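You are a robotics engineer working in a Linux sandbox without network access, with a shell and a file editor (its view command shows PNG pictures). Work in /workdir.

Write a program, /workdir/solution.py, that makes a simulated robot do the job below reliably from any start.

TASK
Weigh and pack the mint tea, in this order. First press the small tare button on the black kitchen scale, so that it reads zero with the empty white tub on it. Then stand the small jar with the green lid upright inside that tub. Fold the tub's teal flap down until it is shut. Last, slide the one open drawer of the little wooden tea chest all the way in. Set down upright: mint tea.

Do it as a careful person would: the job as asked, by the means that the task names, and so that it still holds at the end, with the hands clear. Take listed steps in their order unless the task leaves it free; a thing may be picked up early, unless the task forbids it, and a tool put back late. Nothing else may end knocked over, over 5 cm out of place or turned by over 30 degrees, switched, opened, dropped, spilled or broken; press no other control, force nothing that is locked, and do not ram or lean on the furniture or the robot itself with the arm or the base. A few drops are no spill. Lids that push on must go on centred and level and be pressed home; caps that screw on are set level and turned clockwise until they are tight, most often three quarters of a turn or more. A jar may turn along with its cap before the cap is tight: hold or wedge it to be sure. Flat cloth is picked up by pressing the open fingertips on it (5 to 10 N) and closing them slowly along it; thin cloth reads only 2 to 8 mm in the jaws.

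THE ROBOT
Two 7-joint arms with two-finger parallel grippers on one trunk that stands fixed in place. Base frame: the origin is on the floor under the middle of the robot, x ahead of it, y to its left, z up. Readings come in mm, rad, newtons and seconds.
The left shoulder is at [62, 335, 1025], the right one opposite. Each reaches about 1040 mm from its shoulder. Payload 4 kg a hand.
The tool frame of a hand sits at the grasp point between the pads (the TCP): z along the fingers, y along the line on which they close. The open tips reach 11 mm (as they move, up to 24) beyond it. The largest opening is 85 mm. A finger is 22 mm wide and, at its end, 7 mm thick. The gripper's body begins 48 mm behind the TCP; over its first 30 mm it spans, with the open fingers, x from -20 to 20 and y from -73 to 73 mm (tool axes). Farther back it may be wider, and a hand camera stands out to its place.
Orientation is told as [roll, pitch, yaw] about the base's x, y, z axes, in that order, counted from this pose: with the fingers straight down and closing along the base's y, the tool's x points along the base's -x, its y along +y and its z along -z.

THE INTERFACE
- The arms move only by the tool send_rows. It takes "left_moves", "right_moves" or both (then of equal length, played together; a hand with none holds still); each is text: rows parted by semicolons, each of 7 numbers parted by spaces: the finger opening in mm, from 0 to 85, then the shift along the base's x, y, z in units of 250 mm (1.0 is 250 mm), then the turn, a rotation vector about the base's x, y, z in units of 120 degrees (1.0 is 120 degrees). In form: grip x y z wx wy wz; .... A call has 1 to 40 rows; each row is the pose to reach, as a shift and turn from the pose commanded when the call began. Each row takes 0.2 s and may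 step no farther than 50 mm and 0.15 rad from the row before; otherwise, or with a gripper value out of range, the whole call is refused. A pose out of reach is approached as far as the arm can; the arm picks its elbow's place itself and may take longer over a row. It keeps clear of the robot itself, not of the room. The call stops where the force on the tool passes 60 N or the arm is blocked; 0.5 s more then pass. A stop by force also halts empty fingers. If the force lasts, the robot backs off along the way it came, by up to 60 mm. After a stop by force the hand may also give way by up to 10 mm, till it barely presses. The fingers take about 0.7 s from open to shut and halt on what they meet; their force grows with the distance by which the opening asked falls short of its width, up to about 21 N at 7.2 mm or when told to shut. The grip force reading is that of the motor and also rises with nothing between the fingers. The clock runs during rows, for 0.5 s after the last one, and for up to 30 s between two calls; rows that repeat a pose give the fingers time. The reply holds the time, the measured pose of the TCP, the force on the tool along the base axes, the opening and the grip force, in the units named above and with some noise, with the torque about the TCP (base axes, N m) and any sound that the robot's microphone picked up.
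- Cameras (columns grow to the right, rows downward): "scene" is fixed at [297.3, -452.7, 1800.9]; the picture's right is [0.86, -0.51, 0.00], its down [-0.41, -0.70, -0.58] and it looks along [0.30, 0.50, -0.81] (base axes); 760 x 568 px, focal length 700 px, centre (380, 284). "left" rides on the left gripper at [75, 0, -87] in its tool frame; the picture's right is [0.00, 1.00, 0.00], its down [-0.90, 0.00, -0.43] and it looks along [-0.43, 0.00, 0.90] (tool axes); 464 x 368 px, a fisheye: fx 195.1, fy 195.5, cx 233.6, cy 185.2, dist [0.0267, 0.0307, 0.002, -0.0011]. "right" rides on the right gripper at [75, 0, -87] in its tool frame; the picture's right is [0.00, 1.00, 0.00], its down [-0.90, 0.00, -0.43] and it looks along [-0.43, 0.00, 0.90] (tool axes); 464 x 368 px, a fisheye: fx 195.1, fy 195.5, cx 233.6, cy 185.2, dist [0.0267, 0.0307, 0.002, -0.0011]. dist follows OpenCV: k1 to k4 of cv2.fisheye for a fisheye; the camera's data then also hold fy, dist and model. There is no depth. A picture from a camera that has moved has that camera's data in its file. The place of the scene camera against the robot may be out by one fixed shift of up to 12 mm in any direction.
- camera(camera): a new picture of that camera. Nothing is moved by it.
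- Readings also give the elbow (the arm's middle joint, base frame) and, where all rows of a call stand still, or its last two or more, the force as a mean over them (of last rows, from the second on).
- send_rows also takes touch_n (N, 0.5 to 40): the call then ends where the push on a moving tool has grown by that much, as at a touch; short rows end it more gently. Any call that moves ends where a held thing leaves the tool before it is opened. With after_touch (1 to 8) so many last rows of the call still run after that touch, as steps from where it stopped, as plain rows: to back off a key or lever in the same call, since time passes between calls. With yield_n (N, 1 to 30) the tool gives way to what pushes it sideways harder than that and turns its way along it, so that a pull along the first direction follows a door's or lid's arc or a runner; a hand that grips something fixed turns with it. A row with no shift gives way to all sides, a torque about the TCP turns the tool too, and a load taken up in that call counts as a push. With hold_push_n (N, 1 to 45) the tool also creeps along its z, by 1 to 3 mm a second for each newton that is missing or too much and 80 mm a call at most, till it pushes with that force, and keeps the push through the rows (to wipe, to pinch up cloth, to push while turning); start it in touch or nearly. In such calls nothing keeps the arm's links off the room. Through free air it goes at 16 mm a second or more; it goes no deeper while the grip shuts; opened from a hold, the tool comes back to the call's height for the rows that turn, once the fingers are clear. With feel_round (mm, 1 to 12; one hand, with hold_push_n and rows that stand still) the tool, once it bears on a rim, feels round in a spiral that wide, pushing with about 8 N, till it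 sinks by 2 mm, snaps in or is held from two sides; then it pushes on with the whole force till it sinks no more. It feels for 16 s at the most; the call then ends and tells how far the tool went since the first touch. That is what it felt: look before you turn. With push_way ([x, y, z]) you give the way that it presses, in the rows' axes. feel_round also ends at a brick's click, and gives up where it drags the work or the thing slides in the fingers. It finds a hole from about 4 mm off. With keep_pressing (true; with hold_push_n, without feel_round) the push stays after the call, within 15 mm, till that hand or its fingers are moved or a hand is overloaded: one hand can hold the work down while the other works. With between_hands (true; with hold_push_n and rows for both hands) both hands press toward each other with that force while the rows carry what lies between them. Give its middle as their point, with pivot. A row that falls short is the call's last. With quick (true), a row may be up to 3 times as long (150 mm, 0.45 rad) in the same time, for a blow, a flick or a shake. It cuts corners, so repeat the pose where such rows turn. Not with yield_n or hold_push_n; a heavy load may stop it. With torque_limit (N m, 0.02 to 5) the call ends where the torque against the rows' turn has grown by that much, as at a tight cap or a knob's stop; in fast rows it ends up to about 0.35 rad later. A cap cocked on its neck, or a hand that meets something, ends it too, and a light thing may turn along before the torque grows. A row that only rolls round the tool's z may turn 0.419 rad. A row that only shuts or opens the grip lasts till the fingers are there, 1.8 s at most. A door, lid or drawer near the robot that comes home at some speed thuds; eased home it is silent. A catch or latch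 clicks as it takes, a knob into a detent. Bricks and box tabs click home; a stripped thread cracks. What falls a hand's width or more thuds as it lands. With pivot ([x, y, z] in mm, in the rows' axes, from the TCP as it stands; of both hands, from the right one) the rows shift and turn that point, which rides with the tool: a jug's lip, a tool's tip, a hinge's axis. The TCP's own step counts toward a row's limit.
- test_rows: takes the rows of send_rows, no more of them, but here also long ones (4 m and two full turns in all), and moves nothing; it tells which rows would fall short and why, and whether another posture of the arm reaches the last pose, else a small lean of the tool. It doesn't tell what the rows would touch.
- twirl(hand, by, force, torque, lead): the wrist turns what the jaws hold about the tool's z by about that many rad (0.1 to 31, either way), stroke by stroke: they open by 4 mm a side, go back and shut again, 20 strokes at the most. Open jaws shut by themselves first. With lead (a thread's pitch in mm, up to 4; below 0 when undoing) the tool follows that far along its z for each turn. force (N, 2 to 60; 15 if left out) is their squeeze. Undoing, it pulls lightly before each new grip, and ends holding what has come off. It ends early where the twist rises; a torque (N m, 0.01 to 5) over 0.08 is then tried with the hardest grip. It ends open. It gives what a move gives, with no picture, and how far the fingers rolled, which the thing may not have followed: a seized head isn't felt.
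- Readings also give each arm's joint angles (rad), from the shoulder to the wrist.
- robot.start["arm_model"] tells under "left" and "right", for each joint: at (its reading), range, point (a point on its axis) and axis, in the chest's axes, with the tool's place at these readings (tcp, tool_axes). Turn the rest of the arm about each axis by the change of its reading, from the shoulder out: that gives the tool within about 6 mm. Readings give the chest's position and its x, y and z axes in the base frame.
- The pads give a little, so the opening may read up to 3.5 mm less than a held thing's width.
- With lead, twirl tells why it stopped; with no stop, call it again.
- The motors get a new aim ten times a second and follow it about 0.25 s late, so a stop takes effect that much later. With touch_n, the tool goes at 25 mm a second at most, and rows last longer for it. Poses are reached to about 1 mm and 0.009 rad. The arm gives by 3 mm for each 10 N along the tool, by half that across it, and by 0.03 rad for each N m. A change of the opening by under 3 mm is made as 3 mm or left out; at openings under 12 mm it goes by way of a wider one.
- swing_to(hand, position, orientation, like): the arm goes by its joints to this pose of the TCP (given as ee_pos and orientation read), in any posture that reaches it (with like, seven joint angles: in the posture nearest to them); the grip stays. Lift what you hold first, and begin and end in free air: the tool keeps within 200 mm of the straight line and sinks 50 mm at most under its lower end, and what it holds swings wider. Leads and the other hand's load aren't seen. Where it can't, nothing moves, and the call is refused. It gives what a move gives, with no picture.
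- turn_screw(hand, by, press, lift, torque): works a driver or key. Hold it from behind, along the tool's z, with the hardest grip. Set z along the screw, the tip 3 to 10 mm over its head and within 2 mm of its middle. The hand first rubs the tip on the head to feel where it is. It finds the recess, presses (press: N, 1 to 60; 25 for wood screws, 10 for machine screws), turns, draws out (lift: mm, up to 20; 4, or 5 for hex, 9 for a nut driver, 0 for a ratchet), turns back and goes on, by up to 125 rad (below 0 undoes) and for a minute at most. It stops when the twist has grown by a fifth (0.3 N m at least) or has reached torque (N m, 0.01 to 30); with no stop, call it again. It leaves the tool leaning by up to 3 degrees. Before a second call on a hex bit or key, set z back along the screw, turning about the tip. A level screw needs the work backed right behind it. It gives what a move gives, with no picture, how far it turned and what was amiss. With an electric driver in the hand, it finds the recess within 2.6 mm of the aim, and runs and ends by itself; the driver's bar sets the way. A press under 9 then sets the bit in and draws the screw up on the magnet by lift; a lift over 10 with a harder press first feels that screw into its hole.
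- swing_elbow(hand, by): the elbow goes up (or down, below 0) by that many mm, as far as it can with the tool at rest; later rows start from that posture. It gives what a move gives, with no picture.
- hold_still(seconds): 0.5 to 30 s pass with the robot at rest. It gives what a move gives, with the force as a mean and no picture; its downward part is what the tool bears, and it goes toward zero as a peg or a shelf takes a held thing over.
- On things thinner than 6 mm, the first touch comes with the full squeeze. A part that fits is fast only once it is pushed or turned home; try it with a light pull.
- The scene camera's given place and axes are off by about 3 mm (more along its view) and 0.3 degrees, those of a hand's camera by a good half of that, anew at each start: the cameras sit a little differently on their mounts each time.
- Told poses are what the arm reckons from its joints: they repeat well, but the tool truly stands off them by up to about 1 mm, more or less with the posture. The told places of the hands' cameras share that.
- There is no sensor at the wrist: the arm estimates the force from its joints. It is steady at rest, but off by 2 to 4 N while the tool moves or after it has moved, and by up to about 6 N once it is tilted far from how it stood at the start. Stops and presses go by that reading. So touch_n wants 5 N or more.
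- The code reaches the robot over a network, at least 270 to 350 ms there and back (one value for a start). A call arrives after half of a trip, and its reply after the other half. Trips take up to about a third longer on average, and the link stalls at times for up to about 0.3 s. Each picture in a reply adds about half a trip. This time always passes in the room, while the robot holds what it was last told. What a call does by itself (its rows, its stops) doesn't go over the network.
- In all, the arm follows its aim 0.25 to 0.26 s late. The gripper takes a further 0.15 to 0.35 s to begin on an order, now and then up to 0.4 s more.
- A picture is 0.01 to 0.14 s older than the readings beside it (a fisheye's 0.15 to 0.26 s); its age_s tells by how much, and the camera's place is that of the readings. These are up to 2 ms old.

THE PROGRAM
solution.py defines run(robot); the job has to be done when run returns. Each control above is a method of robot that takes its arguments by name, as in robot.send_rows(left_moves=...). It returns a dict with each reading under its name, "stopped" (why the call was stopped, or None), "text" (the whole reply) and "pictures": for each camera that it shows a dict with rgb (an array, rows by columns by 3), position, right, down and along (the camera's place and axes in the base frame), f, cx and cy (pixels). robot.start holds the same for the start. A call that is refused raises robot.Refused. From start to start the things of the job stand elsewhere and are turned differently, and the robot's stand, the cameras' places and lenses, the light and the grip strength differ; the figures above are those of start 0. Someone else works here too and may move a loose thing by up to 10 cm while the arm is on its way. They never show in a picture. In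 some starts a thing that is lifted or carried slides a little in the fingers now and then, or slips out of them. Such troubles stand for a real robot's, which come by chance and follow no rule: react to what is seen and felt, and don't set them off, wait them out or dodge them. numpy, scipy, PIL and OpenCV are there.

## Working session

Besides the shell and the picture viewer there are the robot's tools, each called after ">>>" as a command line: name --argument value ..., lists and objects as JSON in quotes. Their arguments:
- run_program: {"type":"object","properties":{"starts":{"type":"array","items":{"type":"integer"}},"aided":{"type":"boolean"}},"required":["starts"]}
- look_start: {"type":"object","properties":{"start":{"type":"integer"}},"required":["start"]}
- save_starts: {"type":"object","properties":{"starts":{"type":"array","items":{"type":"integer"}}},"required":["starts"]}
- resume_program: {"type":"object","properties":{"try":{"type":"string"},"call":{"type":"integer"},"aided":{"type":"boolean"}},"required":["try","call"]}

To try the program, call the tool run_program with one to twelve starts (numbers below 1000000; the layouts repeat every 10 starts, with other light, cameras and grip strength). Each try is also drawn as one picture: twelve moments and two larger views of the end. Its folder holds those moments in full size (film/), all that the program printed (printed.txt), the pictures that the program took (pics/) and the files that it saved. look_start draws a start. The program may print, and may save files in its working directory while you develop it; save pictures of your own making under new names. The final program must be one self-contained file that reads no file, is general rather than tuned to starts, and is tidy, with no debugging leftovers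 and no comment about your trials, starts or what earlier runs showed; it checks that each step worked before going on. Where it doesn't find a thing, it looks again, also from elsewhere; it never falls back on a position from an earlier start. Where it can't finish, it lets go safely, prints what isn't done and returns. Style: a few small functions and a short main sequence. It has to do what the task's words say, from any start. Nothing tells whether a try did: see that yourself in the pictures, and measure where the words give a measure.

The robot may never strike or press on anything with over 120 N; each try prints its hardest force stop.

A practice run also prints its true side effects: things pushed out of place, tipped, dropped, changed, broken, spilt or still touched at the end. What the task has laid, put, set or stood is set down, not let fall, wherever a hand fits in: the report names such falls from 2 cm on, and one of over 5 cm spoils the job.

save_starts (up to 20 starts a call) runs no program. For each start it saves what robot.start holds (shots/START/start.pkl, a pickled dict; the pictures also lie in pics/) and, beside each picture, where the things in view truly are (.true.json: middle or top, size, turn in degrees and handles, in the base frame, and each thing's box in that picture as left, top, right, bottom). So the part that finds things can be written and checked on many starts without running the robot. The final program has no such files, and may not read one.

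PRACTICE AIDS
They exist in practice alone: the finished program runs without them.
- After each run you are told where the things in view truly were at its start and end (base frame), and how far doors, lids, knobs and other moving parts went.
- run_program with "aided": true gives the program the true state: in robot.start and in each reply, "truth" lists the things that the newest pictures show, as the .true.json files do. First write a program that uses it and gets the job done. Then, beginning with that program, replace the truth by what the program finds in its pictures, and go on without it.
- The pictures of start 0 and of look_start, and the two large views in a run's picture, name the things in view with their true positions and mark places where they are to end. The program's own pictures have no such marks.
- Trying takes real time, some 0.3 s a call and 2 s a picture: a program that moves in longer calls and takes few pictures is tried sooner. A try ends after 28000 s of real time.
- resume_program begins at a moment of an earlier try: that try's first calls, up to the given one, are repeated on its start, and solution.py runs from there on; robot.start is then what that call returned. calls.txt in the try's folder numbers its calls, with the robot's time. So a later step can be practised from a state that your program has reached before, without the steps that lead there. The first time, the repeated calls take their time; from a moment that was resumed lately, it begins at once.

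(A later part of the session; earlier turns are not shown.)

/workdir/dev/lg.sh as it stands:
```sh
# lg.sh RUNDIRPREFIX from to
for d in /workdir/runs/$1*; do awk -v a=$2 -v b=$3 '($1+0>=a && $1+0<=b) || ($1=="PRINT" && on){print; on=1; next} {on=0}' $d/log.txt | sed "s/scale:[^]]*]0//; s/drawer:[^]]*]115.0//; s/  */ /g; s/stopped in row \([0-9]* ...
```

>>> run_program --starts '[20,21,22,23,24,25,26,27,28,29]' --aided true

```text
start 20: the program ran to its end; ended at 27 s after 6 calls; force stops 0; side effects: none; picture: runs/014_start20/film.png
truly, at the start (base frame, mm): kitchen scale tare button middle [489.0, -235.0, 959.0], slid to -0.0 (shut 0.0, open 2.0); mint tea jar middle [662.0, 151.0, 966.0], turned -62.0 degrees; dummy keeper tub top [593.0, -180.0, 961.0], turned 0.0 degrees; dummy keeper lid middle [593.0, -122.0, 1071.0], turned to 105.0 degrees (shut 0.0, open 105.0); mint tea drawer middle [846.0, 50.0, 972.0], slid to 115.0 (shut 0.0, open 115.0); dummy keeper tub middle [593.0, -180.0, 988.0], turned 0.0 degrees; kitchen scale middle [575.0, -180.0, 949.0], turned -90.0 degrees
truly, at the end (base frame, mm): kitchen scale tare button middle [489.0, -235.0, 959.0], slid to -0.0 (shut 0.0, open 2.0); mint tea jar middle [662.0, 151.0, 966.0], turned -62.0 degrees; dummy keeper tub top [593.0, -180.0, 961.0], turned 0.0 degrees; dummy keeper lid middle [593.0, -122.0, 1071.0], turned to 105.0 degrees (shut 0.0, open 105.0); mint tea drawer middle [846.0, 50.0, 972.0], slid to 115.0 (shut 0.0, open 115.0); dummy keeper tub middle [593.0, -180.0, 988.0], turned 0.0 degrees; kitchen scale middle [575.0, -180.0, 949.0], turned -90.0 degrees
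truly, parts that move: kitchen scale tare button slides from 0 (shut) to 2 (open) mm: -0 at the start, -0 to -0 on the way, -0 at the end; dummy keeper lid turns from 0 (shut) to 105 (open) degrees: 105 at the start, 105 to 105 on the way, 105 at the end; mint tea drawer slides from 0 (shut) to 115 (open) mm: 115 at the start, 115 to 115 on the way, 115 at the end
survey: the left arm was stopped on its way
survey: the left arm was stopped on its way
Not done: find the things, tare the scale, stand the jar in the tub, shut the flap, shut the drawer

start 21: the program ran to its end; ended at 206 s after 80 calls; force stops 0; side effects: none; picture: runs/014_start21/film.png
truly, at the start (base frame, mm): kitchen scale tare button middle [594.0, -127.0, 959.0], slid to -0.0 (shut 0.0, open 2.0); mint tea jar middle [766.0, 144.0, 966.0], turned 147.0 degrees; dummy keeper tub top [698.0, -72.0, 961.0], turned 0.0 degrees; dummy keeper lid middle [698.0, -14.0, 1071.0], turned to 105.0 degrees (shut 0.0, open 105.0); mint tea drawer middle [846.0, 50.0, 972.0], slid to 115.0 (shut 0.0, open 115.0)
truly, at the end (base frame, mm): kitchen scale tare button middle [594.0, -127.0, 959.0], slid to -0.0 (shut 0.0, open 2.0); dummy keeper lid middle [700.0, -76.0, 1021.0], turned to -0.0 degrees (shut 0.0, open 105.0); mint tea drawer middle [961.0, 50.0, 972.0], slid to 0.0 (shut 0.0, open 115.0); mango baby food middle [716.0, 316.0, 995.0], turned -18.0 degrees
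truly, parts that move: kitchen scale tare button slides from 0 (shut) to 2 (open) mm: -0 at the start, -0 to 0.9 on the way, -0 at the end; dummy keeper lid turns from 0 (shut) to 105 (open) degrees: 105 at the start, -0 to 105 on the way, -0 at the end; mint tea drawer slides from 0 (shut) to 115 (open) mm: 115 at the start, -0 to 115 on the way, 0 at the end; baby jar carousel turns from 0 (shut) to 360 (open) degrees: -0 at the start, -0 to -0 on the way, -0 at the end; berry tea drawer slides from 0 (shut) to 115 (open) mm: 0 at the start, 0 to 0 on the way, 0 at the end; fennel tea drawer slides from 0 (shut) to 115 (open) mm: 0 at the start, 0 to 0 on the way, 0 at the end; camomile tea drawer slides from 0 (shut) to 115 (open) mm: 0 at the start, 0 to 0 on the way, 0 at the end; alarm battery flap turns from 0 (shut) to 150 (open) degrees: 0 at the start, 0 to 0 on the way, 0 at the end
pack_jar: the jar is not between the fingers
All done.

start 22: the program ran to its end; ended at 173 s after 66 calls; force stops 0; side effects: none; picture: runs/014_start22/film.png
truly, at the start (base frame, mm): kitchen scale tare button middle [644.0, -9.0, 959.0], slid to -0.0 (shut 0.0, open 2.0); mint tea jar middle [571.0, 374.0, 966.0], turned 58.0 degrees; dummy keeper lid middle [748.0, 104.0, 1071.0], turned to 105.0 degrees (shut 0.0, open 105.0); mint tea drawer middle [896.0, 150.0, 972.0], slid to 115.0 (shut 0.0, open 115.0)
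truly, at the end (base frame, mm): kitchen scale tare button middle [644.0, -9.0, 959.0], slid to -0.0 (shut 0.0, open 2.0); dummy keeper tub top [748.0, 46.0, 961.0], turned 0.0 degrees; dummy keeper lid middle [748.0, 40.0, 1021.0], turned to -0.0 degrees (shut 0.0, open 105.0); mint tea drawer middle [1011.0, 150.0, 972.0], slid to 0.0 (shut 0.0, open 115.0)
truly, parts that move: kitchen scale tare button slides from 0 (shut) to 2 (open) mm: -0 at the start, -0 to 0.8 on the way, -0 at the end; dummy keeper lid turns from 0 (shut) to 105 (open) degrees: 105 at the start, -0 to 105 on the way, -0 at the end; mint tea drawer slides from 0 (shut) to 115 (open) mm: 115 at the start, -0 to 115 on the way, 0 at the end; baby jar carousel turns from 0 (shut) to 360 (open) degrees: -0 at the start, -0 to -0 on the way, -0 at the end; berry tea drawer slides from 0 (shut) to 115 (open) mm: 0 at the start, 0 to 0 on the way, 0 at the end; fennel tea drawer slides from 0 (shut) to 115 (open) mm: 0 at the start, 0 to 0 on the way, 0 at the end; camomile tea drawer slides from 0 (shut) to 115 (open) mm: 0 at the start, 0 to 0 on the way, 0 at the end; alarm battery flap turns from 0 (shut) to 150 (open) degrees: 0 at the start, 0 to 0 on the way, 0 at the end
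All done.

start 23: the program ran to its end; ended at 161 s after 66 calls; force stops 0; side effects: none; picture: runs/014_start23/film.png
truly, at the start (base frame, mm): kitchen scale tare button middle [538.0, -185.0, 959.0], slid to -0.0 (shut 0.0, open 2.0); mint tea jar middle [767.0, 3.0, 966.0], turned 67.0 degrees; dummy keeper tub top [642.0, -130.0, 961.0], turned 0.0 degrees; dummy keeper lid middle [642.0, -72.0, 1071.0], turned to 105.0 degrees (shut 0.0, open 105.0); mint tea drawer middle [846.0, 100.0, 972.0], slid to 115.0 (shut 0.0, open 115.0); dummy keeper tub middle [642.0, -130.0, 988.0], turned 0.0 degrees; kitchen scale middle [624.0, -130.0, 949.0], turned -90.0 degrees
truly, at the end (base frame, mm): kitchen scale tare button middle [538.0, -185.0, 959.0], slid to -0.0 (shut 0.0, open 2.0); dummy keeper lid middle [641.0, -134.0, 1021.0], turned to -0.0 degrees (shut 0.0, open 105.0); mint tea drawer middle [961.0, 100.0, 972.0], slid to 0.0 (shut 0.0, open 115.0); dummy keeper tub middle [641.0, -128.0, 988.0], turned 0.0 degrees; kitchen scale middle [624.0, -130.0, 949.0], turned -90.0 degrees; mango baby food middle [716.0, 366.0, 995.0], turned -18.0 degrees; baby jar carousel middle [740.0, 440.0, 969.0], turned to -0.0 degrees (shut 0.0, open 360.0)
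truly, parts that move: kitchen scale tare button slides from 0 (shut) to 2 (open) mm: -0 at the start, -0 to 1.6 on the way, -0 at the end; dummy keeper lid turns from 0 (shut) to 105 (open) degrees: 105 at the start, -0 to 105 on the way, -0 at the end; mint tea drawer slides from 0 (shut) to 115 (open) mm: 115 at the start, -0 to 115 on the way, 0 at the end; baby jar carousel turns from 0 (shut) to 360 (open) degrees: -0 at the start, -0 to -0 on the way, -0 at the end; berry tea drawer slides from 0 (shut) to 115 (open) mm: 0 at the start, 0 to 0 on the way, 0 at the end; fennel tea drawer slides from 0 (shut) to 115 (open) mm: 0 at the start, 0 to 0 on the way, 0 at the end; camomile tea drawer slides from 0 (shut) to 115 (open) mm: 0 at the start, 0 to 0 on the way, 0 at the end; alarm battery flap turns from 0 (shut) to 150 (open) degrees: 0 at the start, 0 to 0 on the way, 0 at the end
All done.

start 24: the program ran to its end; ended at 154 s after 63 calls; force stops 0; side effects: none; picture: runs/014_start24/film.png
truly, at the start (base frame, mm): kitchen scale tare button middle [594.0, -225.0, 959.0], slid to -0.0 (shut 0.0, open 2.0); mint tea jar middle [767.0, 48.0, 966.0], turned 138.0 degrees; dummy keeper tub top [698.0, -170.0, 961.0], turned 0.0 degrees; dummy keeper lid middle [698.0, -112.0, 1071.0], turned to 105.0 degrees (shut 0.0, open 105.0); mint tea drawer middle [846.0, 100.0, 972.0], slid to 115.0 (shut 0.0, open 115.0)
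truly, at the end (base frame, mm): kitchen scale tare button middle [594.0, -225.0, 959.0], slid to -0.0 (shut 0.0, open 2.0); dummy keeper tub top [696.0, -170.0, 961.0], turned 0.0 degrees; dummy keeper lid middle [696.0, -176.0, 1021.0], turned to -0.0 degrees (shut 0.0, open 105.0); mint tea drawer middle [961.0, 100.0, 972.0], slid to 0.0 (shut 0.0, open 115.0); mango baby food middle [716.0, 366.0, 995.0], turned -18.0 degrees; dummy keeper tub middle [696.0, -170.0, 988.0], turned 0.0 degrees; kitchen scale middle [680.0, -170.0, 949.0], turned -90.0 degrees; baby jar carousel middle [740.0, 440.0, 969.0], turned to -0.0 degrees (shut 0.0, open 360.0)
truly, parts that move: kitchen scale tare button slides from 0 (shut) to 2 (open) mm: -0 at the start, -0 to 1.6 on the way, -0 at the end; dummy keeper lid turns from 0 (shut) to 105 (open) degrees: 105 at the start, -0 to 105 on the way, -0 at the end; mint tea drawer slides from 0 (shut) to 115 (open) mm: 115 at the start, -0 to 115 on the way, 0 at the end; baby jar carousel turns from 0 (shut) to 360 (open) degrees: -0 at the start, -0 to -0 on the way, -0 at the end; alarm battery flap turns from 0 (shut) to 150 (open) degrees: 0 at the start, 0 to 0 on the way, 0 at the end; berry tea drawer slides from 0 (shut) to 115 (open) mm: 0 at the start, 0 to 0 on the way, 0 at the end; camomile tea drawer slides from 0 (shut) to 115 (open) mm: 0 at the start, 0 to 0 on the way, 0 at the end; fennel tea drawer slides from 0 (shut) to 115 (open) mm: 0 at the start, 0 to 0 on the way, 0 at the end
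All done.

start 25: the program ran to its end; ended at 168 s after 65 calls; force stops 0; side effects: none; picture: runs/014_start25/film.png
truly, at the start (base frame, mm): kitchen scale tare button middle [627.0, -185.0, 959.0], slid to -0.0 (shut 0.0, open 2.0); mint tea jar middle [544.0, -51.0, 966.0], turned -158.0 degrees; dummy keeper tub top [731.0, -130.0, 961.0], turned 0.0 degrees; dummy keeper lid middle [731.0, -72.0, 1071.0], turned to 105.0 degrees (shut 0.0, open 105.0); mint tea drawer middle [846.0, 100.0, 972.0], slid to 115.0 (shut 0.0, open 115.0)
truly, at the end (base frame, mm): kitchen scale tare button middle [627.0, -185.0, 959.0], slid to -0.0 (shut 0.0, open 2.0); mint tea jar middle [731.0, -130.0, 988.0], turned -79.0 degrees; dummy keeper tub top [731.0, -129.0, 961.0], turned 0.0 degrees; dummy keeper lid middle [730.0, -135.0, 1021.0], turned to -0.0 degrees (shut 0.0, open 105.0); mint tea drawer middle [961.0, 100.0, 972.0], slid to 0.0 (shut 0.0, open 115.0); mango baby food middle [716.0, 366.0, 995.0], turned -18.0 degrees; baby jar carousel middle [740.0, 440.0, 969.0], turned to -0.0 degrees (shut 0.0, open 360.0)
truly, parts that move: kitchen scale tare button slides from 0 (shut) to 2 (open) mm: -0 at the start, -0 to 0.6 on the way, -0 at the end; dummy keeper lid turns from 0 (shut) to 105 (open) degrees: 105 at the start, -0 to 105 on the way, -0 at the end; mint tea drawer slides from 0 (shut) to 115 (open) mm: 115 at the start, -0 to 115 on the way, 0 at the end; baby jar carousel turns from 0 (shut) to 360 (open) degrees: -0 at the start, -0 to -0 on the way, -0 at the end; berry tea drawer slides from 0 (shut) to 115 (open) mm: 0 at the start, 0 to 0 on the way, 0 at the end; alarm battery flap turns from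 0 (shut) to 150 (open) degrees: 0 at the start, 0 to 0 on the way, 0 at the end; camomile tea drawer slides from 0 (shut) to 115 (open) mm: 0 at the start, 0 to 0 on the way, 0 at the end; fennel tea drawer slides from 0 (shut) to 115 (open) mm: 0 at the start, 0 to 0 on the way, 0 at the end
All done.

start 26: the program ran to its end; ended at 162 s after 63 calls; force stops 0; side effects: none; picture: runs/014_start26/film.png
truly, at the start (base frame, mm): kitchen scale tare button middle [697.0, -235.0, 959.0], slid to -0.0 (shut 0.0, open 2.0); mint tea jar middle [566.0, 130.0, 966.0], turned 97.0 degrees; dummy keeper tub top [801.0, -180.0, 961.0], turned 0.0 degrees; dummy keeper lid middle [801.0, -122.0, 1071.0], turned to 105.0 degrees (shut 0.0, open 105.0); mint tea drawer middle [846.0, 50.0, 972.0], slid to 115.0 (shut 0.0, open 115.0)
truly, at the end (base frame, mm): kitchen scale tare button middle [697.0, -235.0, 959.0], slid to -0.0 (shut 0.0, open 2.0); mint tea jar middle [801.0, -180.0, 988.0], turned 157.0 degrees; dummy keeper tub top [801.0, -180.0, 961.0], turned 0.0 degrees; dummy keeper lid middle [801.0, -186.0, 1021.0], turned to -0.0 degrees (shut 0.0, open 105.0); mint tea drawer middle [961.0, 50.0, 972.0], slid to 0.0 (shut 0.0, open 115.0); mango baby food middle [716.0, 316.0, 995.0], turned -18.0 degrees
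truly, parts that move: kitchen scale tare button slides from 0 (shut) to 2 (open) mm: -0 at the start, -0 to 0.9 on the way, -0 at the end; dummy keeper lid turns from 0 (shut) to 105 (open) degrees: 105 at the start, -0 to 105 on the way, -0 at the end; mint tea drawer slides from 0 (shut) to 115 (open) mm: 115 at the start, -0 to 115 on the way, 0 at the end; baby jar carousel turns from 0 (shut) to 360 (open) degrees: -0 at the start, -0 to -0 on the way, -0 at the end; alarm battery flap turns from 0 (shut) to 150 (open) degrees: 0 at the start, 0 to 0 on the way, 0 at the end; alarm test button slides from 0 (shut) to 3 (open) mm: -0 at the start, -0 to -0 on the way, -0 at the end; berry tea drawer slides from 0 (shut) to 115 (open) mm: 0 at the start, 0 to 0 on the way, 0 at the end; camomile tea drawer slides from 0 (shut) to 115 (open) mm: 0 at the start, 0 to 0 on the way, 0 at the end
survey: the left arm was stopped on its way
All done.

start 27: the program ran to its end; ended at 186 s after 74 calls; force stops 0; side effects: none; picture: runs/014_start27/film.png
truly, at the start (base frame, mm): kitchen scale tare button middle [511.0, -185.0, 959.0], slid to -0.0 (shut 0.0, open 2.0); mint tea jar middle [714.0, 127.0, 966.0], turned -178.0 degrees; dummy keeper tub top [615.0, -130.0, 961.0], turned 0.0 degrees; dummy keeper lid middle [615.0, -72.0, 1071.0], turned to 105.0 degrees (shut 0.0, open 105.0); mint tea drawer middle [846.0, 100.0, 972.0], slid to 115.0 (shut 0.0, open 115.0); dummy keeper tub middle [615.0, -130.0, 988.0], turned 0.0 degrees; kitchen scale middle [597.0, -130.0, 949.0], turned -90.0 degrees
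truly, at the end (base frame, mm): kitchen scale tare button middle [511.0, -185.0, 959.0], slid to -0.0 (shut 0.0, open 2.0); dummy keeper lid middle [616.0, -135.0, 1021.0], turned to -0.0 degrees (shut 0.0, open 105.0); mint tea drawer middle [961.0, 100.0, 972.0], slid to 0.0 (shut 0.0, open 115.0); dummy keeper tub middle [616.0, -129.0, 988.0], turned 0.0 degrees; kitchen scale middle [597.0, -130.0, 949.0], turned -90.0 degrees; mango baby food middle [716.0, 366.0, 995.0], turned -18.0 degrees; baby jar carousel middle [740.0, 440.0, 969.0], turned to -0.0 degrees (shut 0.0, open 360.0)
truly, parts that move: kitchen scale tare button slides from 0 (shut) to 2 (open) mm: -0 at the start, -0 to 1.5 on the way, -0 at the end; dummy keeper lid turns from 0 (shut) to 105 (open) degrees: 105 at the start, -0 to 105 on the way, -0 at the end; mint tea drawer slides from 0 (shut) to 115 (open) mm: 115 at the start, -0 to 115 on the way, 0 at the end; baby jar carousel turns from 0 (shut) to 360 (open) degrees: -0 at the start, -0 to -0 on the way, -0 at the end; fennel tea drawer slides from 0 (shut) to 115 (open) mm: 0 at the start, 0 to 0 on the way, 0 at the end; berry tea drawer slides from 0 (shut) to 115 (open) mm: 0 at the start, 0 to 0 on the way, 0 at the end; rooibos tea drawer slides from 0 (shut) to 115 (open) mm: 0 at the start, 0 to 0 on the way, 0 at the end; breakfast tea drawer slides from 0 (shut) to 115 (open) mm: 0 at the start, 0 to 0 on the way, 0 at the end
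pack_jar: the jar is not between the fingers
All done.

start 28: the program ran to its end; ended at 155 s after 60 calls; force stops 0; side effects: none; picture: runs/014_start28/film.png
truly, at the start (base frame, mm): kitchen scale tare button middle [512.0, -185.0, 959.0], slid to -0.0 (shut 0.0, open 2.0); mint tea jar middle [521.0, 224.0, 966.0], turned -102.0 degrees; dummy keeper lid middle [616.0, -72.0, 1071.0], turned to 105.0 degrees (shut 0.0, open 105.0); mint tea drawer middle [846.0, 100.0, 972.0], slid to 115.0 (shut 0.0, open 115.0); dummy keeper tub middle [616.0, -130.0, 988.0], turned 0.0 degrees; kitchen scale middle [598.0, -130.0, 949.0], turned -90.0 degrees
truly, at the end (base frame, mm): kitchen scale tare button middle [512.0, -185.0, 959.0], slid to -0.0 (shut 0.0, open 2.0); dummy keeper lid middle [617.0, -136.0, 1021.0], turned to -0.0 degrees (shut 0.0, open 105.0); mint tea drawer middle [961.0, 100.0, 972.0], slid to 0.0 (shut 0.0, open 115.0); dummy keeper tub middle [617.0, -130.0, 988.0], turned 0.0 degrees; kitchen scale middle [598.0, -130.0, 949.0], turned -90.0 degrees; mango baby food middle [716.0, 366.0, 995.0], turned -18.0 degrees; baby jar carousel middle [740.0, 440.0, 969.0], turned to -0.0 degrees (shut 0.0, open 360.0)
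truly, parts that move: kitchen scale tare button slides from 0 (shut) to 2 (open) mm: -0 at the start, -0 to 1 on the way, -0 at the end; dummy keeper lid turns from 0 (shut) to 105 (open) degrees: 105 at the start, -0 to 105 on the way, -0 at the end; mint tea drawer slides from 0 (shut) to 115 (open) mm: 115 at the start, -0 to 115 on the way, 0 at the end; baby jar carousel turns from 0 (shut) to 360 (open) degrees: -0 at the start, -0 to -0 on the way, -0 at the end; vegetable top drawer slides from 0 (shut) to 420 (open) mm: 0 at the start, 0 to 0 on the way, 0 at the end; rooibos tea drawer slides from 0 (shut) to 115 (open) mm: 0 at the start, 0 to 0 on the way, 0 at the end; breakfast tea drawer slides from 0 (shut) to 115 (open) mm: 0 at the start, 0 to 0 on the way, 0 at the end; berry tea drawer slides from 0 (shut) to 115 (open) mm: 0 at the start, 0 to 0 on the way, 0 at the end
All done.

start 29: the program ran to its end; ended at 164 s after 68 calls; force stops 0; side effects: none; picture: runs/014_start29/film.png
truly, at the start (base frame, mm): kitchen scale tare button middle [644.0, -162.0, 959.0], slid to -0.0 (shut 0.0, open 2.0); mint tea jar middle [561.0, 119.0, 966.0], turned 89.0 degrees; dummy keeper tub top [748.0, -107.0, 961.0], turned 0.0 degrees; dummy keeper lid middle [748.0, -49.0, 1071.0], turned to 105.0 degrees (shut 0.0, open 105.0); mint tea drawer middle [896.0, 50.0, 972.0], slid to 115.0 (shut 0.0, open 115.0)
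truly, at the end (base frame, mm): kitchen scale tare button middle [644.0, -162.0, 959.0], slid to -0.0 (shut 0.0, open 2.0); dummy keeper lid middle [756.0, -111.0, 1021.0], turned to -0.0 degrees (shut 0.0, open 105.0); mint tea drawer middle [1011.0, 50.0, 972.0], slid to 0.0 (shut 0.0, open 115.0)
truly, parts that move: kitchen scale tare button slides from 0 (shut) to 2 (open) mm: -0 at the start, -0 to 1.3 on the way, -0 at the end; dummy keeper lid turns from 0 (shut) to 105 (open) degrees: 105 at the start, -0 to 105 on the way, -0 at the end; mint tea drawer slides from 0 (shut) to 115 (open) mm: 115 at the start, -0 to 115 on the way, 0 at the end; baby jar carousel turns from 0 (shut) to 360 (open) degrees: -0 at the start, -0 to -0 on the way, -0 at the end; berry tea drawer slides from 0 (shut) to 115 (open) mm: 0 at the start, 0 to 0 on the way, 0 at the end; fennel tea drawer slides from 0 (shut) to 115 (open) mm: 0 at the start, 0 to 0 on the way, 0 at the end; camomile tea drawer slides from 0 (shut) to 115 (open) mm: 0 at the start, 0 to 0 on the way, 0 at the end; alarm battery flap turns from 0 (shut) to 150 (open) degrees: 0 at the start, 0 to 0 on the way, 0 at the end
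All done.
```

```bash
cd /workdir; head -8 runs/014_start20/log.txt | cut -c1-260; head -3 runs/014_start26/log.txt | cut -c1-260; bash dev/lg.sh 014_start29 25 58 150 | sed 's/jar:[^]]*]//' | grep -v "press<shut"
```

```text
1 2.7 move<overviews<survey l [370.3,152.5,1259.0] h-157 t6 F [2.0,-2.1,1.1] g 85.2 ['left hand out of reach,approached as far as the arm can: row 10 (row 10: joint 6 at its end (1 is at the shoulder); short by 6.0 '] 
PRINT survey: the left arm was stopped on its way
2 4.2 move<overviews<survey l [371.2,159.7,1260.8] h-154 t6 F [1.9,-1.9,1.6] g 85.2 ['left hand out of reach,approached as far as the arm can: row 3 (row 3: joint 6 at its end (1 is at the shoulder); short by 5.0 mm'] 
PRINT survey: the left arm was stopped on its way
3 13.1 move<rest<withdraw r [367.9,-318.3,1260.1] h37 t20 F [-0.1,0.4,-0.4] g 85.2  
4 16.1 move<rest<withdraw r [380.2,-350.2,1259.4] h-0 t25 F [-1.6,1.4,-0.3] g 85.2  
5 24.9 move<rest<withdraw l [379.7,494.5,1260.1] h-11 t24 F [-0.1,-1.6,1.3] g 85.2  
6 26.4 move<rest<withdraw l [379.7,519.9,1260.1] h0 t25 F [0.2,-2.2,0.6] g 85.2  
1 2.5 move<overviews<survey l [378.2,122.7,1256.7] h-157 t6 F [0.2,-1.1,1.0] g 85.3 ['left hand out of reach,approached as far as the arm can: row 9 (row 9: joint 6 at its end (1 is at the shoulder); short by 6.0 mm'] 
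PRINT survey: the left arm was stopped on its way
2 11.3 move<overviews<survey l [435.4,379.7,1255.1] h-30 t39 F [-2.0,0.1,-2.0] g 85.3  
25 61.5 tr<take_jar<into_tub r [561.6,120.9,1064.7] h0 t25 F [-1.6,0.7,-1.3] g 68.4 
26 PIC 10 right take_jar<into_tub 0 lid:[748,-49,1071]105.0 tub:[748,-107,988]0
27 63.6 move<take_jar<into_tub r [561.3,120.3,1027.5] h-0 t25 F [-0.7,-1.4,0.4] g 68.4 
28 65.8 feel<take_jar<into_tub r [561.2,120.0,993.8] h0 t25 F [-1.3,-0.3,-0.6] g 68.4 
29 PIC 11 right take_jar<into_tub 0 lid:[748,-49,1071]105.0 tub:[748,-107,988]0
30 68.2 set_grip<take_jar<into_tub r [561.5,120.2,994.6] h0 t25 F [-1.1,0.3,2.7] g 48.1 
31 75.4 carry<into_tub r [746.3,-108.1,1091.9] h60 t25 F [-1.8,-1.1,-2.5] g 48.1 
32 PIC 12 right into_tub 0 lid:[748,-49,1071]105.0 tub:[748,-107,988]0
33 77.0 carry<into_tub r [746.0,-107.4,1083.2] h60 t25 F [-1.6,-0.9,-1.6] g 48.1 
34 79.6 feel<lower_jar<into_tub r [747.1,-107.2,1039.8] h60 t25 F [-1.5,0.3,-2.5] g 48.1 
35 83.6 feel<lower_jar<into_tub r [746.6,-106.8,1016.6] h60 t25 F [-3.0,-1.1,-0.6] g 48.1 ["touch16] 
36 85.1 set_grip<let_go<into_tub r [746.6,-106.8,1016.6] h60 t25 F [-3.0,-1.0,-1.0] g 54.7 
37 86.9 move<let_go<into_tub r [746.0,-106.3,1076.0] h60 t25 F [-3.1,0.7,-1.1] g 54.7 
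38 91.7 tr<look_down<tub_views r [678.6,-147.3,1206.4] h8 t32 F [-0.7,-1.2,-0.8] g 54.7 
39 93.3 set_grip<look_down<tub_views r [678.8,-147.4,1206.2] h8 t32 F [-0.7,-1.2,-0.9] g 84.7 
40 PIC 13 right look_down<tub_views 0 lid:[748,-49,1071]105.0 tub:[748,-107,988]0
41 95.3 tr<look_down<tub_views<shut_flap r [678.8,-147.4,1206.1] h8 t32 F [-0.8,-1.2,-0.9] g 84.7 
42 PIC 14 right look_down<tub_views<shut_flap 0 lid:[748,-49,1071]105.0 tub:[748,-107,988]0
43 99.7 tr<shut_flap r [728.2,-3.8,1159.8] h0 t50 F [-1.6,1.2,-0.5] g 0.0 
44 108.5 move<shut_flap r [737.8,-145.8,1060.1] h0 t50 F [-2.1,-1.3,-0.6] g 0.0 
55 123.7 move<shut_flap r [738.6,-145.7,1092.5] h0 t50 F [-1.2,-1.2,-1.3] g 0.0 
56 126.9 tr<look_down<tub_views<shut_flap r [677.5,-146.1,1206.1] h9 t32 F [-1.8,0.3,-0.9] g 0.0 
57 128.4 set_grip<look_down<tub_views<shut_flap r [677.6,-146.6,1205.9] h8 t32 F [-0.5,0.2,-2.0] g 85.1 
58 PIC 15 right look_down<tub_views<shut_flap 0 lid:[756,-111,1021]-0.0 tub:[756,-105,988]0
```

```bash
cd /workdir/dev && cat part_vision.py
```

```text
"""Weigh and pack the mint tea: tare the scale, stand the jar in the tub, shut the flap, shut the drawer.

Lengths are in mm and angles in degrees, in the base frame. The hands work leaning, with their
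cameras on top, which extends their reach and puts each camera straight above its fingertips.
"""
from collections import namedtuple
from functools import lru_cache
from itertools import combinations, product

import cv2
import numpy as np
from scipy.optimize import least_squares
from scipy.spatial.transform import Rotation

UP = np.array([0.0, 0.0, 1.0])
HUES = {"red": 356, "orange": 26, "yellow": 48, "green": 100, "teal": 178, "purple": 260}

# The build of the things. The tub's frame lies in the middle of its underside, with y toward
# the hinge; the chest's lies on the worktop under the middle knobs, with x into the chest.
SCALE_HEIGHT, BUTTON_HEIGHT, BUTTON_TRAVEL, BUTTON_FROM_DISPLAY = 18, 3, 2, 55
TUB_FLOOR, HINGE, FLAP_OPEN = 3, np.array([0.0, 45.0, 63.0]), 105
JAR_HEIGHT, JAR_WIDTH, LID_RADIUS, LID_HEIGHT = 52, 48, 21, 9
KNOBS = {"orange": (102, 114), "teal": (0, 114), "purple": (-102, 114),
         "red": (102, 31), "green": (0, 31), "yellow": (-102, 31)}
KNOB_FACE, DRAWER_SHUT = 8, 2.5
USUAL_WORKTOP = 900  # only starts the fit that measures the height

# The robot: the wrist's distance from the TCP and, at most, from the shoulder; openings; and
# the middle and the two edges of the shut fingertips in the tool's frame.
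WRIST, REACH = 310, 718
WIDE, READY, LOOSE = 85, 68, 55
FINGERTIP, LOWER_EDGE, UPPER_EDGE = (0, 0, 24), (-11, 0, 24), (9, 0, 24)
HEADROOM = 250  # the hands travel this far above the scale
TUB_VIEWS = [-70, -40, 0], [-120, -70, 0], [-90, 40, 0]  # from over where the tub is looked at


class Failed(Exception):
    """A step of the job cannot be done."""


class Frame(namedtuple("Frame", "origin yaw")):
    """The place of a thing that stands level."""

    def world(self, points):
        return self.origin + turn("z", self.yaw).apply(points)

    def local(self, points):
        return turn("z", -self.yaw).apply(points - self.origin)


def turn(axes, degrees):
    return Rotation.from_euler(axes, degrees, degrees=True)


def unit(v):
    return v / np.linalg.norm(v, axis=-1, keepdims=True)


def bearing(v):
    return np.degrees(np.arctan2(v[1], v[0]))


def wrap(degrees):
    return (degrees + 180) % 360 - 180


def apart(a, b):
    """The level distance between two points."""
    return np.linalg.norm((a - b)[:2])


# ---------------------------------------------------------------- pictures


class Picture:
    """A white-balanced picture with its camera's geometry."""

    def __init__(self, data):
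        self.eye = np.array(data["position"], float)
        self.axes = np.array([data["right"], data["down"], data["along"]], float)
        self.focal = np.array([data["f"], data.get("fy", data["f"])])
        self.centre = np.array([data["cx"], data["cy"]]) - 0.5
        self.dist = data.get("dist")
        sample = data["rgb"].reshape(-1, 3)[::7].astype(float)
        bright = sample.max(1)
        grey = sample[(bright >= np.percentile(bright, 55)) & (np.ptp(sample, axis=1) < 0.3 * bright)]
        self.rgb = (data["rgb"] * 0.7 / np.median(grey, 0)).astype(np.float32)
        self.hsv = cv2.cvtColor(cv2.GaussianBlur(self.rgb, (0, 0), 0.7), cv2.COLOR_RGB2HSV)

    def lens(self, angle):
        if self.dist is None:
            return np.tan(np.minimum(angle, 1.5))
        return angle * np.polyval([*self.dist[::-1], 1], angle**2)

    def pixels(self, points):
        q = (points - self.eye) @ self.axes.T
        r = np.linalg.norm(q[..., :2], axis=-1, keepdims=True) + 1e-9
        return self.centre + self.focal * q[..., :2] / r * self.lens(np.arctan2(r, q[..., 2:]))

    def rays(self, pixels):
        q = (pixels - self.centre) / self.focal
        r = np.linalg.norm(q, axis=-1, keepdims=True) + 1e-9
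        table = np.linspace(0, 1.5, 1500)
        angle = np.interp(r, self.lens(table), table)
        return np.concatenate([q / r * np.sin(angle), np.cos(angle)], -1) @ self.axes

    def at_height(self, rays, z):
        return self.eye + rays * (z - self.eye[2]) / np.minimum(rays[..., 2:], -1e-3)

    def from_above(self, frame, half_x, half_y, step=1.0):
        """The picture redrawn on a frame's level plane, and the point that each pixel shows."""
        x, y = np.meshgrid(np.arange(-half_x, half_x + step, step), np.arange(-half_y, half_y + step, step))
        points = frame.world(np.c_[x.ravel(), y.ravel(), 0 * x.ravel()]).reshape(*x.shape, 3)
        return cv2.remap(self.rgb, self.pixels(points).astype(np.float32), None, cv2.INTER_LINEAR), points

    def blobs(self, colour, z, smallest, largest):
        """The patches of a colour that would be of this size at height z, largest first."""
        mask = coloured(self.hsv, colour).astype(np.uint8)
        contours, _ = cv2.findContours(mask, cv2.RETR_EXTERNAL, cv2.CHAIN_APPROX_NONE)
        found = []
        for contour in sorted(contours, key=cv2.contourArea, reverse=True):
            rays = self.rays(contour[:, 0])
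            middle = self.at_height(unit(rays.mean(0)), z)
            spread = np.linalg.norm(rays - rays.mean(0), axis=1).max() + 0.5 / self.focal[0]
            if len(rays) >= 5 and smallest < 2 * spread * np.linalg.norm(middle - self.eye) < largest:
                found.append(Blob(self, rays, middle))
        return found


class Blob(namedtuple("Blob", "picture outline middle")):
    """A patch of colour: the rays to its outline, and where its middle lies."""

    def misfit(self, solid):
        """How many pixels each point of the outline lies outside that of a convex solid."""
        ahead = unit(self.outline.mean(0))
        across = unit(np.cross(ahead, self.picture.axes[1]))
        plane = np.array([across, np.cross(ahead, across)]).T
        outline, corners = (d @ plane / np.maximum(d @ ahead, 1e-3)[:, None]
                            for d in (self.outline, solid - self.picture.eye))
        hull = corners[cv2.convexHull(corners.astype(np.float32), returnPoints=False)[:, 0]]
        outward = unit(np.roll(hull, -1, 0) - hull) @ [[0, -1], [1, 0]]
        return (outline @ outward.T - (hull * outward).sum(1)).max(1) * self.picture.focal[0] + 0.5


def photo(robot, camera):
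    return Picture(robot.camera(camera=camera)["pictures"][camera])


def coloured(hsv, colour):
    width = 25 if colour in ("green", "teal", "purple") else 10
    return (abs(wrap(hsv[..., 0] - HUES[colour])) < width) & (hsv[..., 1] > 0.33) & (hsv[..., 2] > 0.15)


def fit(blobs, solid, guesses, free):
    """Vary the free numbers of each guess till solid(numbers) matches the blobs.

    Gives the best numbers, and the share of the outlines that they explain.
    """
    def refined(guess):
        numbers = np.array(guess, float)

        def misfit(values):
            numbers[free] = values
            return np.concatenate([blob.misfit(solid(numbers)) for blob in blobs])

        result = least_squares(misfit, numbers[free], loss="cauchy", f_scale=1.5, max_nfev=60)
        numbers[free] = result.x
        return result.cost, numbers, np.mean(abs(result.fun) < 2)

    return min(map(refined, guesses), key=lambda result: result[0])[1:]


# ---------------------------------------------------------------- finding the things


def flap_points(tub, angle, points):
    """Points of the flap (along the hinge, out from it, off its outer side) at an opening angle."""
    return tub.world(HINGE + turn("x", -angle).apply(np.array(points) * [1, -1, 1]))


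def find_tub(pictures, z, yaws, angles):
    """The tub's frame and its flap's angle, from the flap's outline; None if it is not seen.

    The fit starts from each of the yaws and angles. One picture measures the flap's angle;
    two or more take it as given and measure z, the height that the tub stands at.
    """
    slab = list(product((-56, 56), (0, 99.5), (-1.5, 1.5)))
    blobs = [blob for picture in pictures for blob in picture.blobs("teal", z + 95, 70, 260)[:1]]
    if len(blobs) < min(len(pictures), 2):
        return None
    guesses = []
    for yaw, angle in product(yaws, angles):
        middle = flap_points(Frame(z * UP, yaw), angle, [0, 50, 0])
        seen = blobs[0].picture.at_height(blobs[0].outline.mean(0), middle[2])
        guesses.append([*(seen - middle)[:2], z, yaw, angle])
    free = [True, True, len(pictures) > 1, True, len(pictures) == 1]
    x, explained = fit(blobs, lambda x: flap_points(Frame(x[:3], x[3]), np.clip(x[4], -6, 112), slab), guesses, free)
    return (Frame(x[:3], wrap(x[3])), x[4]) if explained > 0.6 else None


def find_display(picture, tub):
    """The frame of the scale's display, with x along its text and y toward the tub."""
    view, _ = picture.from_above(tub, 200, 200)
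    light = cv2.GaussianBlur(view[..., 1], (0, 0), 1)
    for level in (0.35, 0.28, 0.45):
        for contour in cv2.findContours((light > level).astype(np.uint8), cv2.RETR_LIST, cv2.CHAIN_APPROX_NONE)[0]:
            box = cv2.boxPoints(cv2.minAreaRect(contour))
            short, long = sorted(np.diff(box[:3], axis=0), key=np.linalg.norm)
            if abs(np.linalg.norm(long) - 60) < 7 and abs(np.linalg.norm(short) - 24) < 6:
                middle = tub.world([*box.mean(0) - 200, 0])
                yaw = tub.yaw + bearing(long)
                return Frame(middle, yaw if Frame(middle, yaw).local(tub.origin)[1] > 0 else yaw + 180)
    return None


def find_button(picture, display):
    """The top of the tare button: the white T to the right of the display."""
    view, points = picture.from_above(Frame(display.world([BUTTON_FROM_DISPLAY, 0, BUTTON_HEIGHT]), display.yaw), 13, 13)
    light = view.mean(-1)
    letter = light > (light.max() + np.median(light)) / 2
    if light.max() < np.median(light) + 0.1 or letter.mean() > 0.25:
        return None
    return (points[letter].min(0) + points[letter].max(0)) / 2


def reads_zero(picture, display):
    """Whether the display shows just one digit before its unit, and that digit is a ring."""
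    light = picture.from_above(display, 28, 9, 0.5)[0].mean(-1)
    paper = np.percentile(light, 80)
    ink = np.clip((paper - light) / (paper - light.min()), 0, 1)
    inked = np.flatnonzero(ink.max(0) > 0.5)
    if not 22 < (inked[-1] - inked[0]) / 2 < 36:
        return False
    digit = ink[:, inked[0]:inked[0] + 21]
    rows = np.flatnonzero(digit.max(1) > 0.5)
    waist = digit[int(rows.mean()) - 3:int(rows.mean()) + 4].max(0)
    return waist[7:14].min() < 0.6 * min(waist[:7].max(), waist[14:].max())


def find_lid(picture, near, within):
    """The middle of the top of the upright jar's lid, seen from above; near tells its rough place."""
    ring = turn("z", np.arange(0, 360, 10)).apply([LID_RADIUS, 0, 0])
    solid = np.vstack([ring, ring - LID_HEIGHT * UP])
    for blob in picture.blobs("green", near[2], 30, 65):
        if apart(blob.middle, near) < within:
            top, explained = fit([blob], lambda x: solid + x, [blob.middle], [True] * 3)
            if explained > 0.8 and abs(top[2] - near[2]) < 30:
                return top
    return None


def find_chest(pictures, worktop):
    """The chest's frame from the knobs of its shut drawers, and how far out each other knob stands."""
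    seen = {colour: [blob.middle for picture in pictures for blob in picture.blobs(colour, worktop + z, 9, 32)]
            for colour, (y, z) in KNOBS.items()}

    def matches(chest, reach):
        """Each knob that is seen on its drawer's line, at most this far out."""
        found = {}
        for colour, (y, z) in KNOBS.items():
            for point in seen[colour]:
                x, side = chest.local(point)[:2] - [0, y]
                if -reach < x < 9 and abs(side) < 9:
                    found.setdefault(colour, point)
        return found

    def through(knobs):
        ys = np.array([KNOBS[colour][0] for colour in knobs])
        left, origin = np.polyfit(ys, np.array(list(knobs.values())), 1)
        return Frame(np.array([*origin[:2], worktop]), bearing(left) - 90)

    pairs = [{a: p, b: q} for a, b in combinations(KNOBS, 2) if KNOBS[a][0] != KNOBS[b][0]
             for p, q in product(seen[a], seen[b]) if abs(apart(p, q) - abs(KNOBS[a][0] - KNOBS[b][0])) < 10]
    shut = max((matches(through(pair), 9) for pair in pairs), key=len, default={})
    if len(shut) < 3:
        return None
    chest = through(shut)
    return chest, {colour: -chest.local(point)[0] for colour, point in matches(chest, 150).items()}
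```

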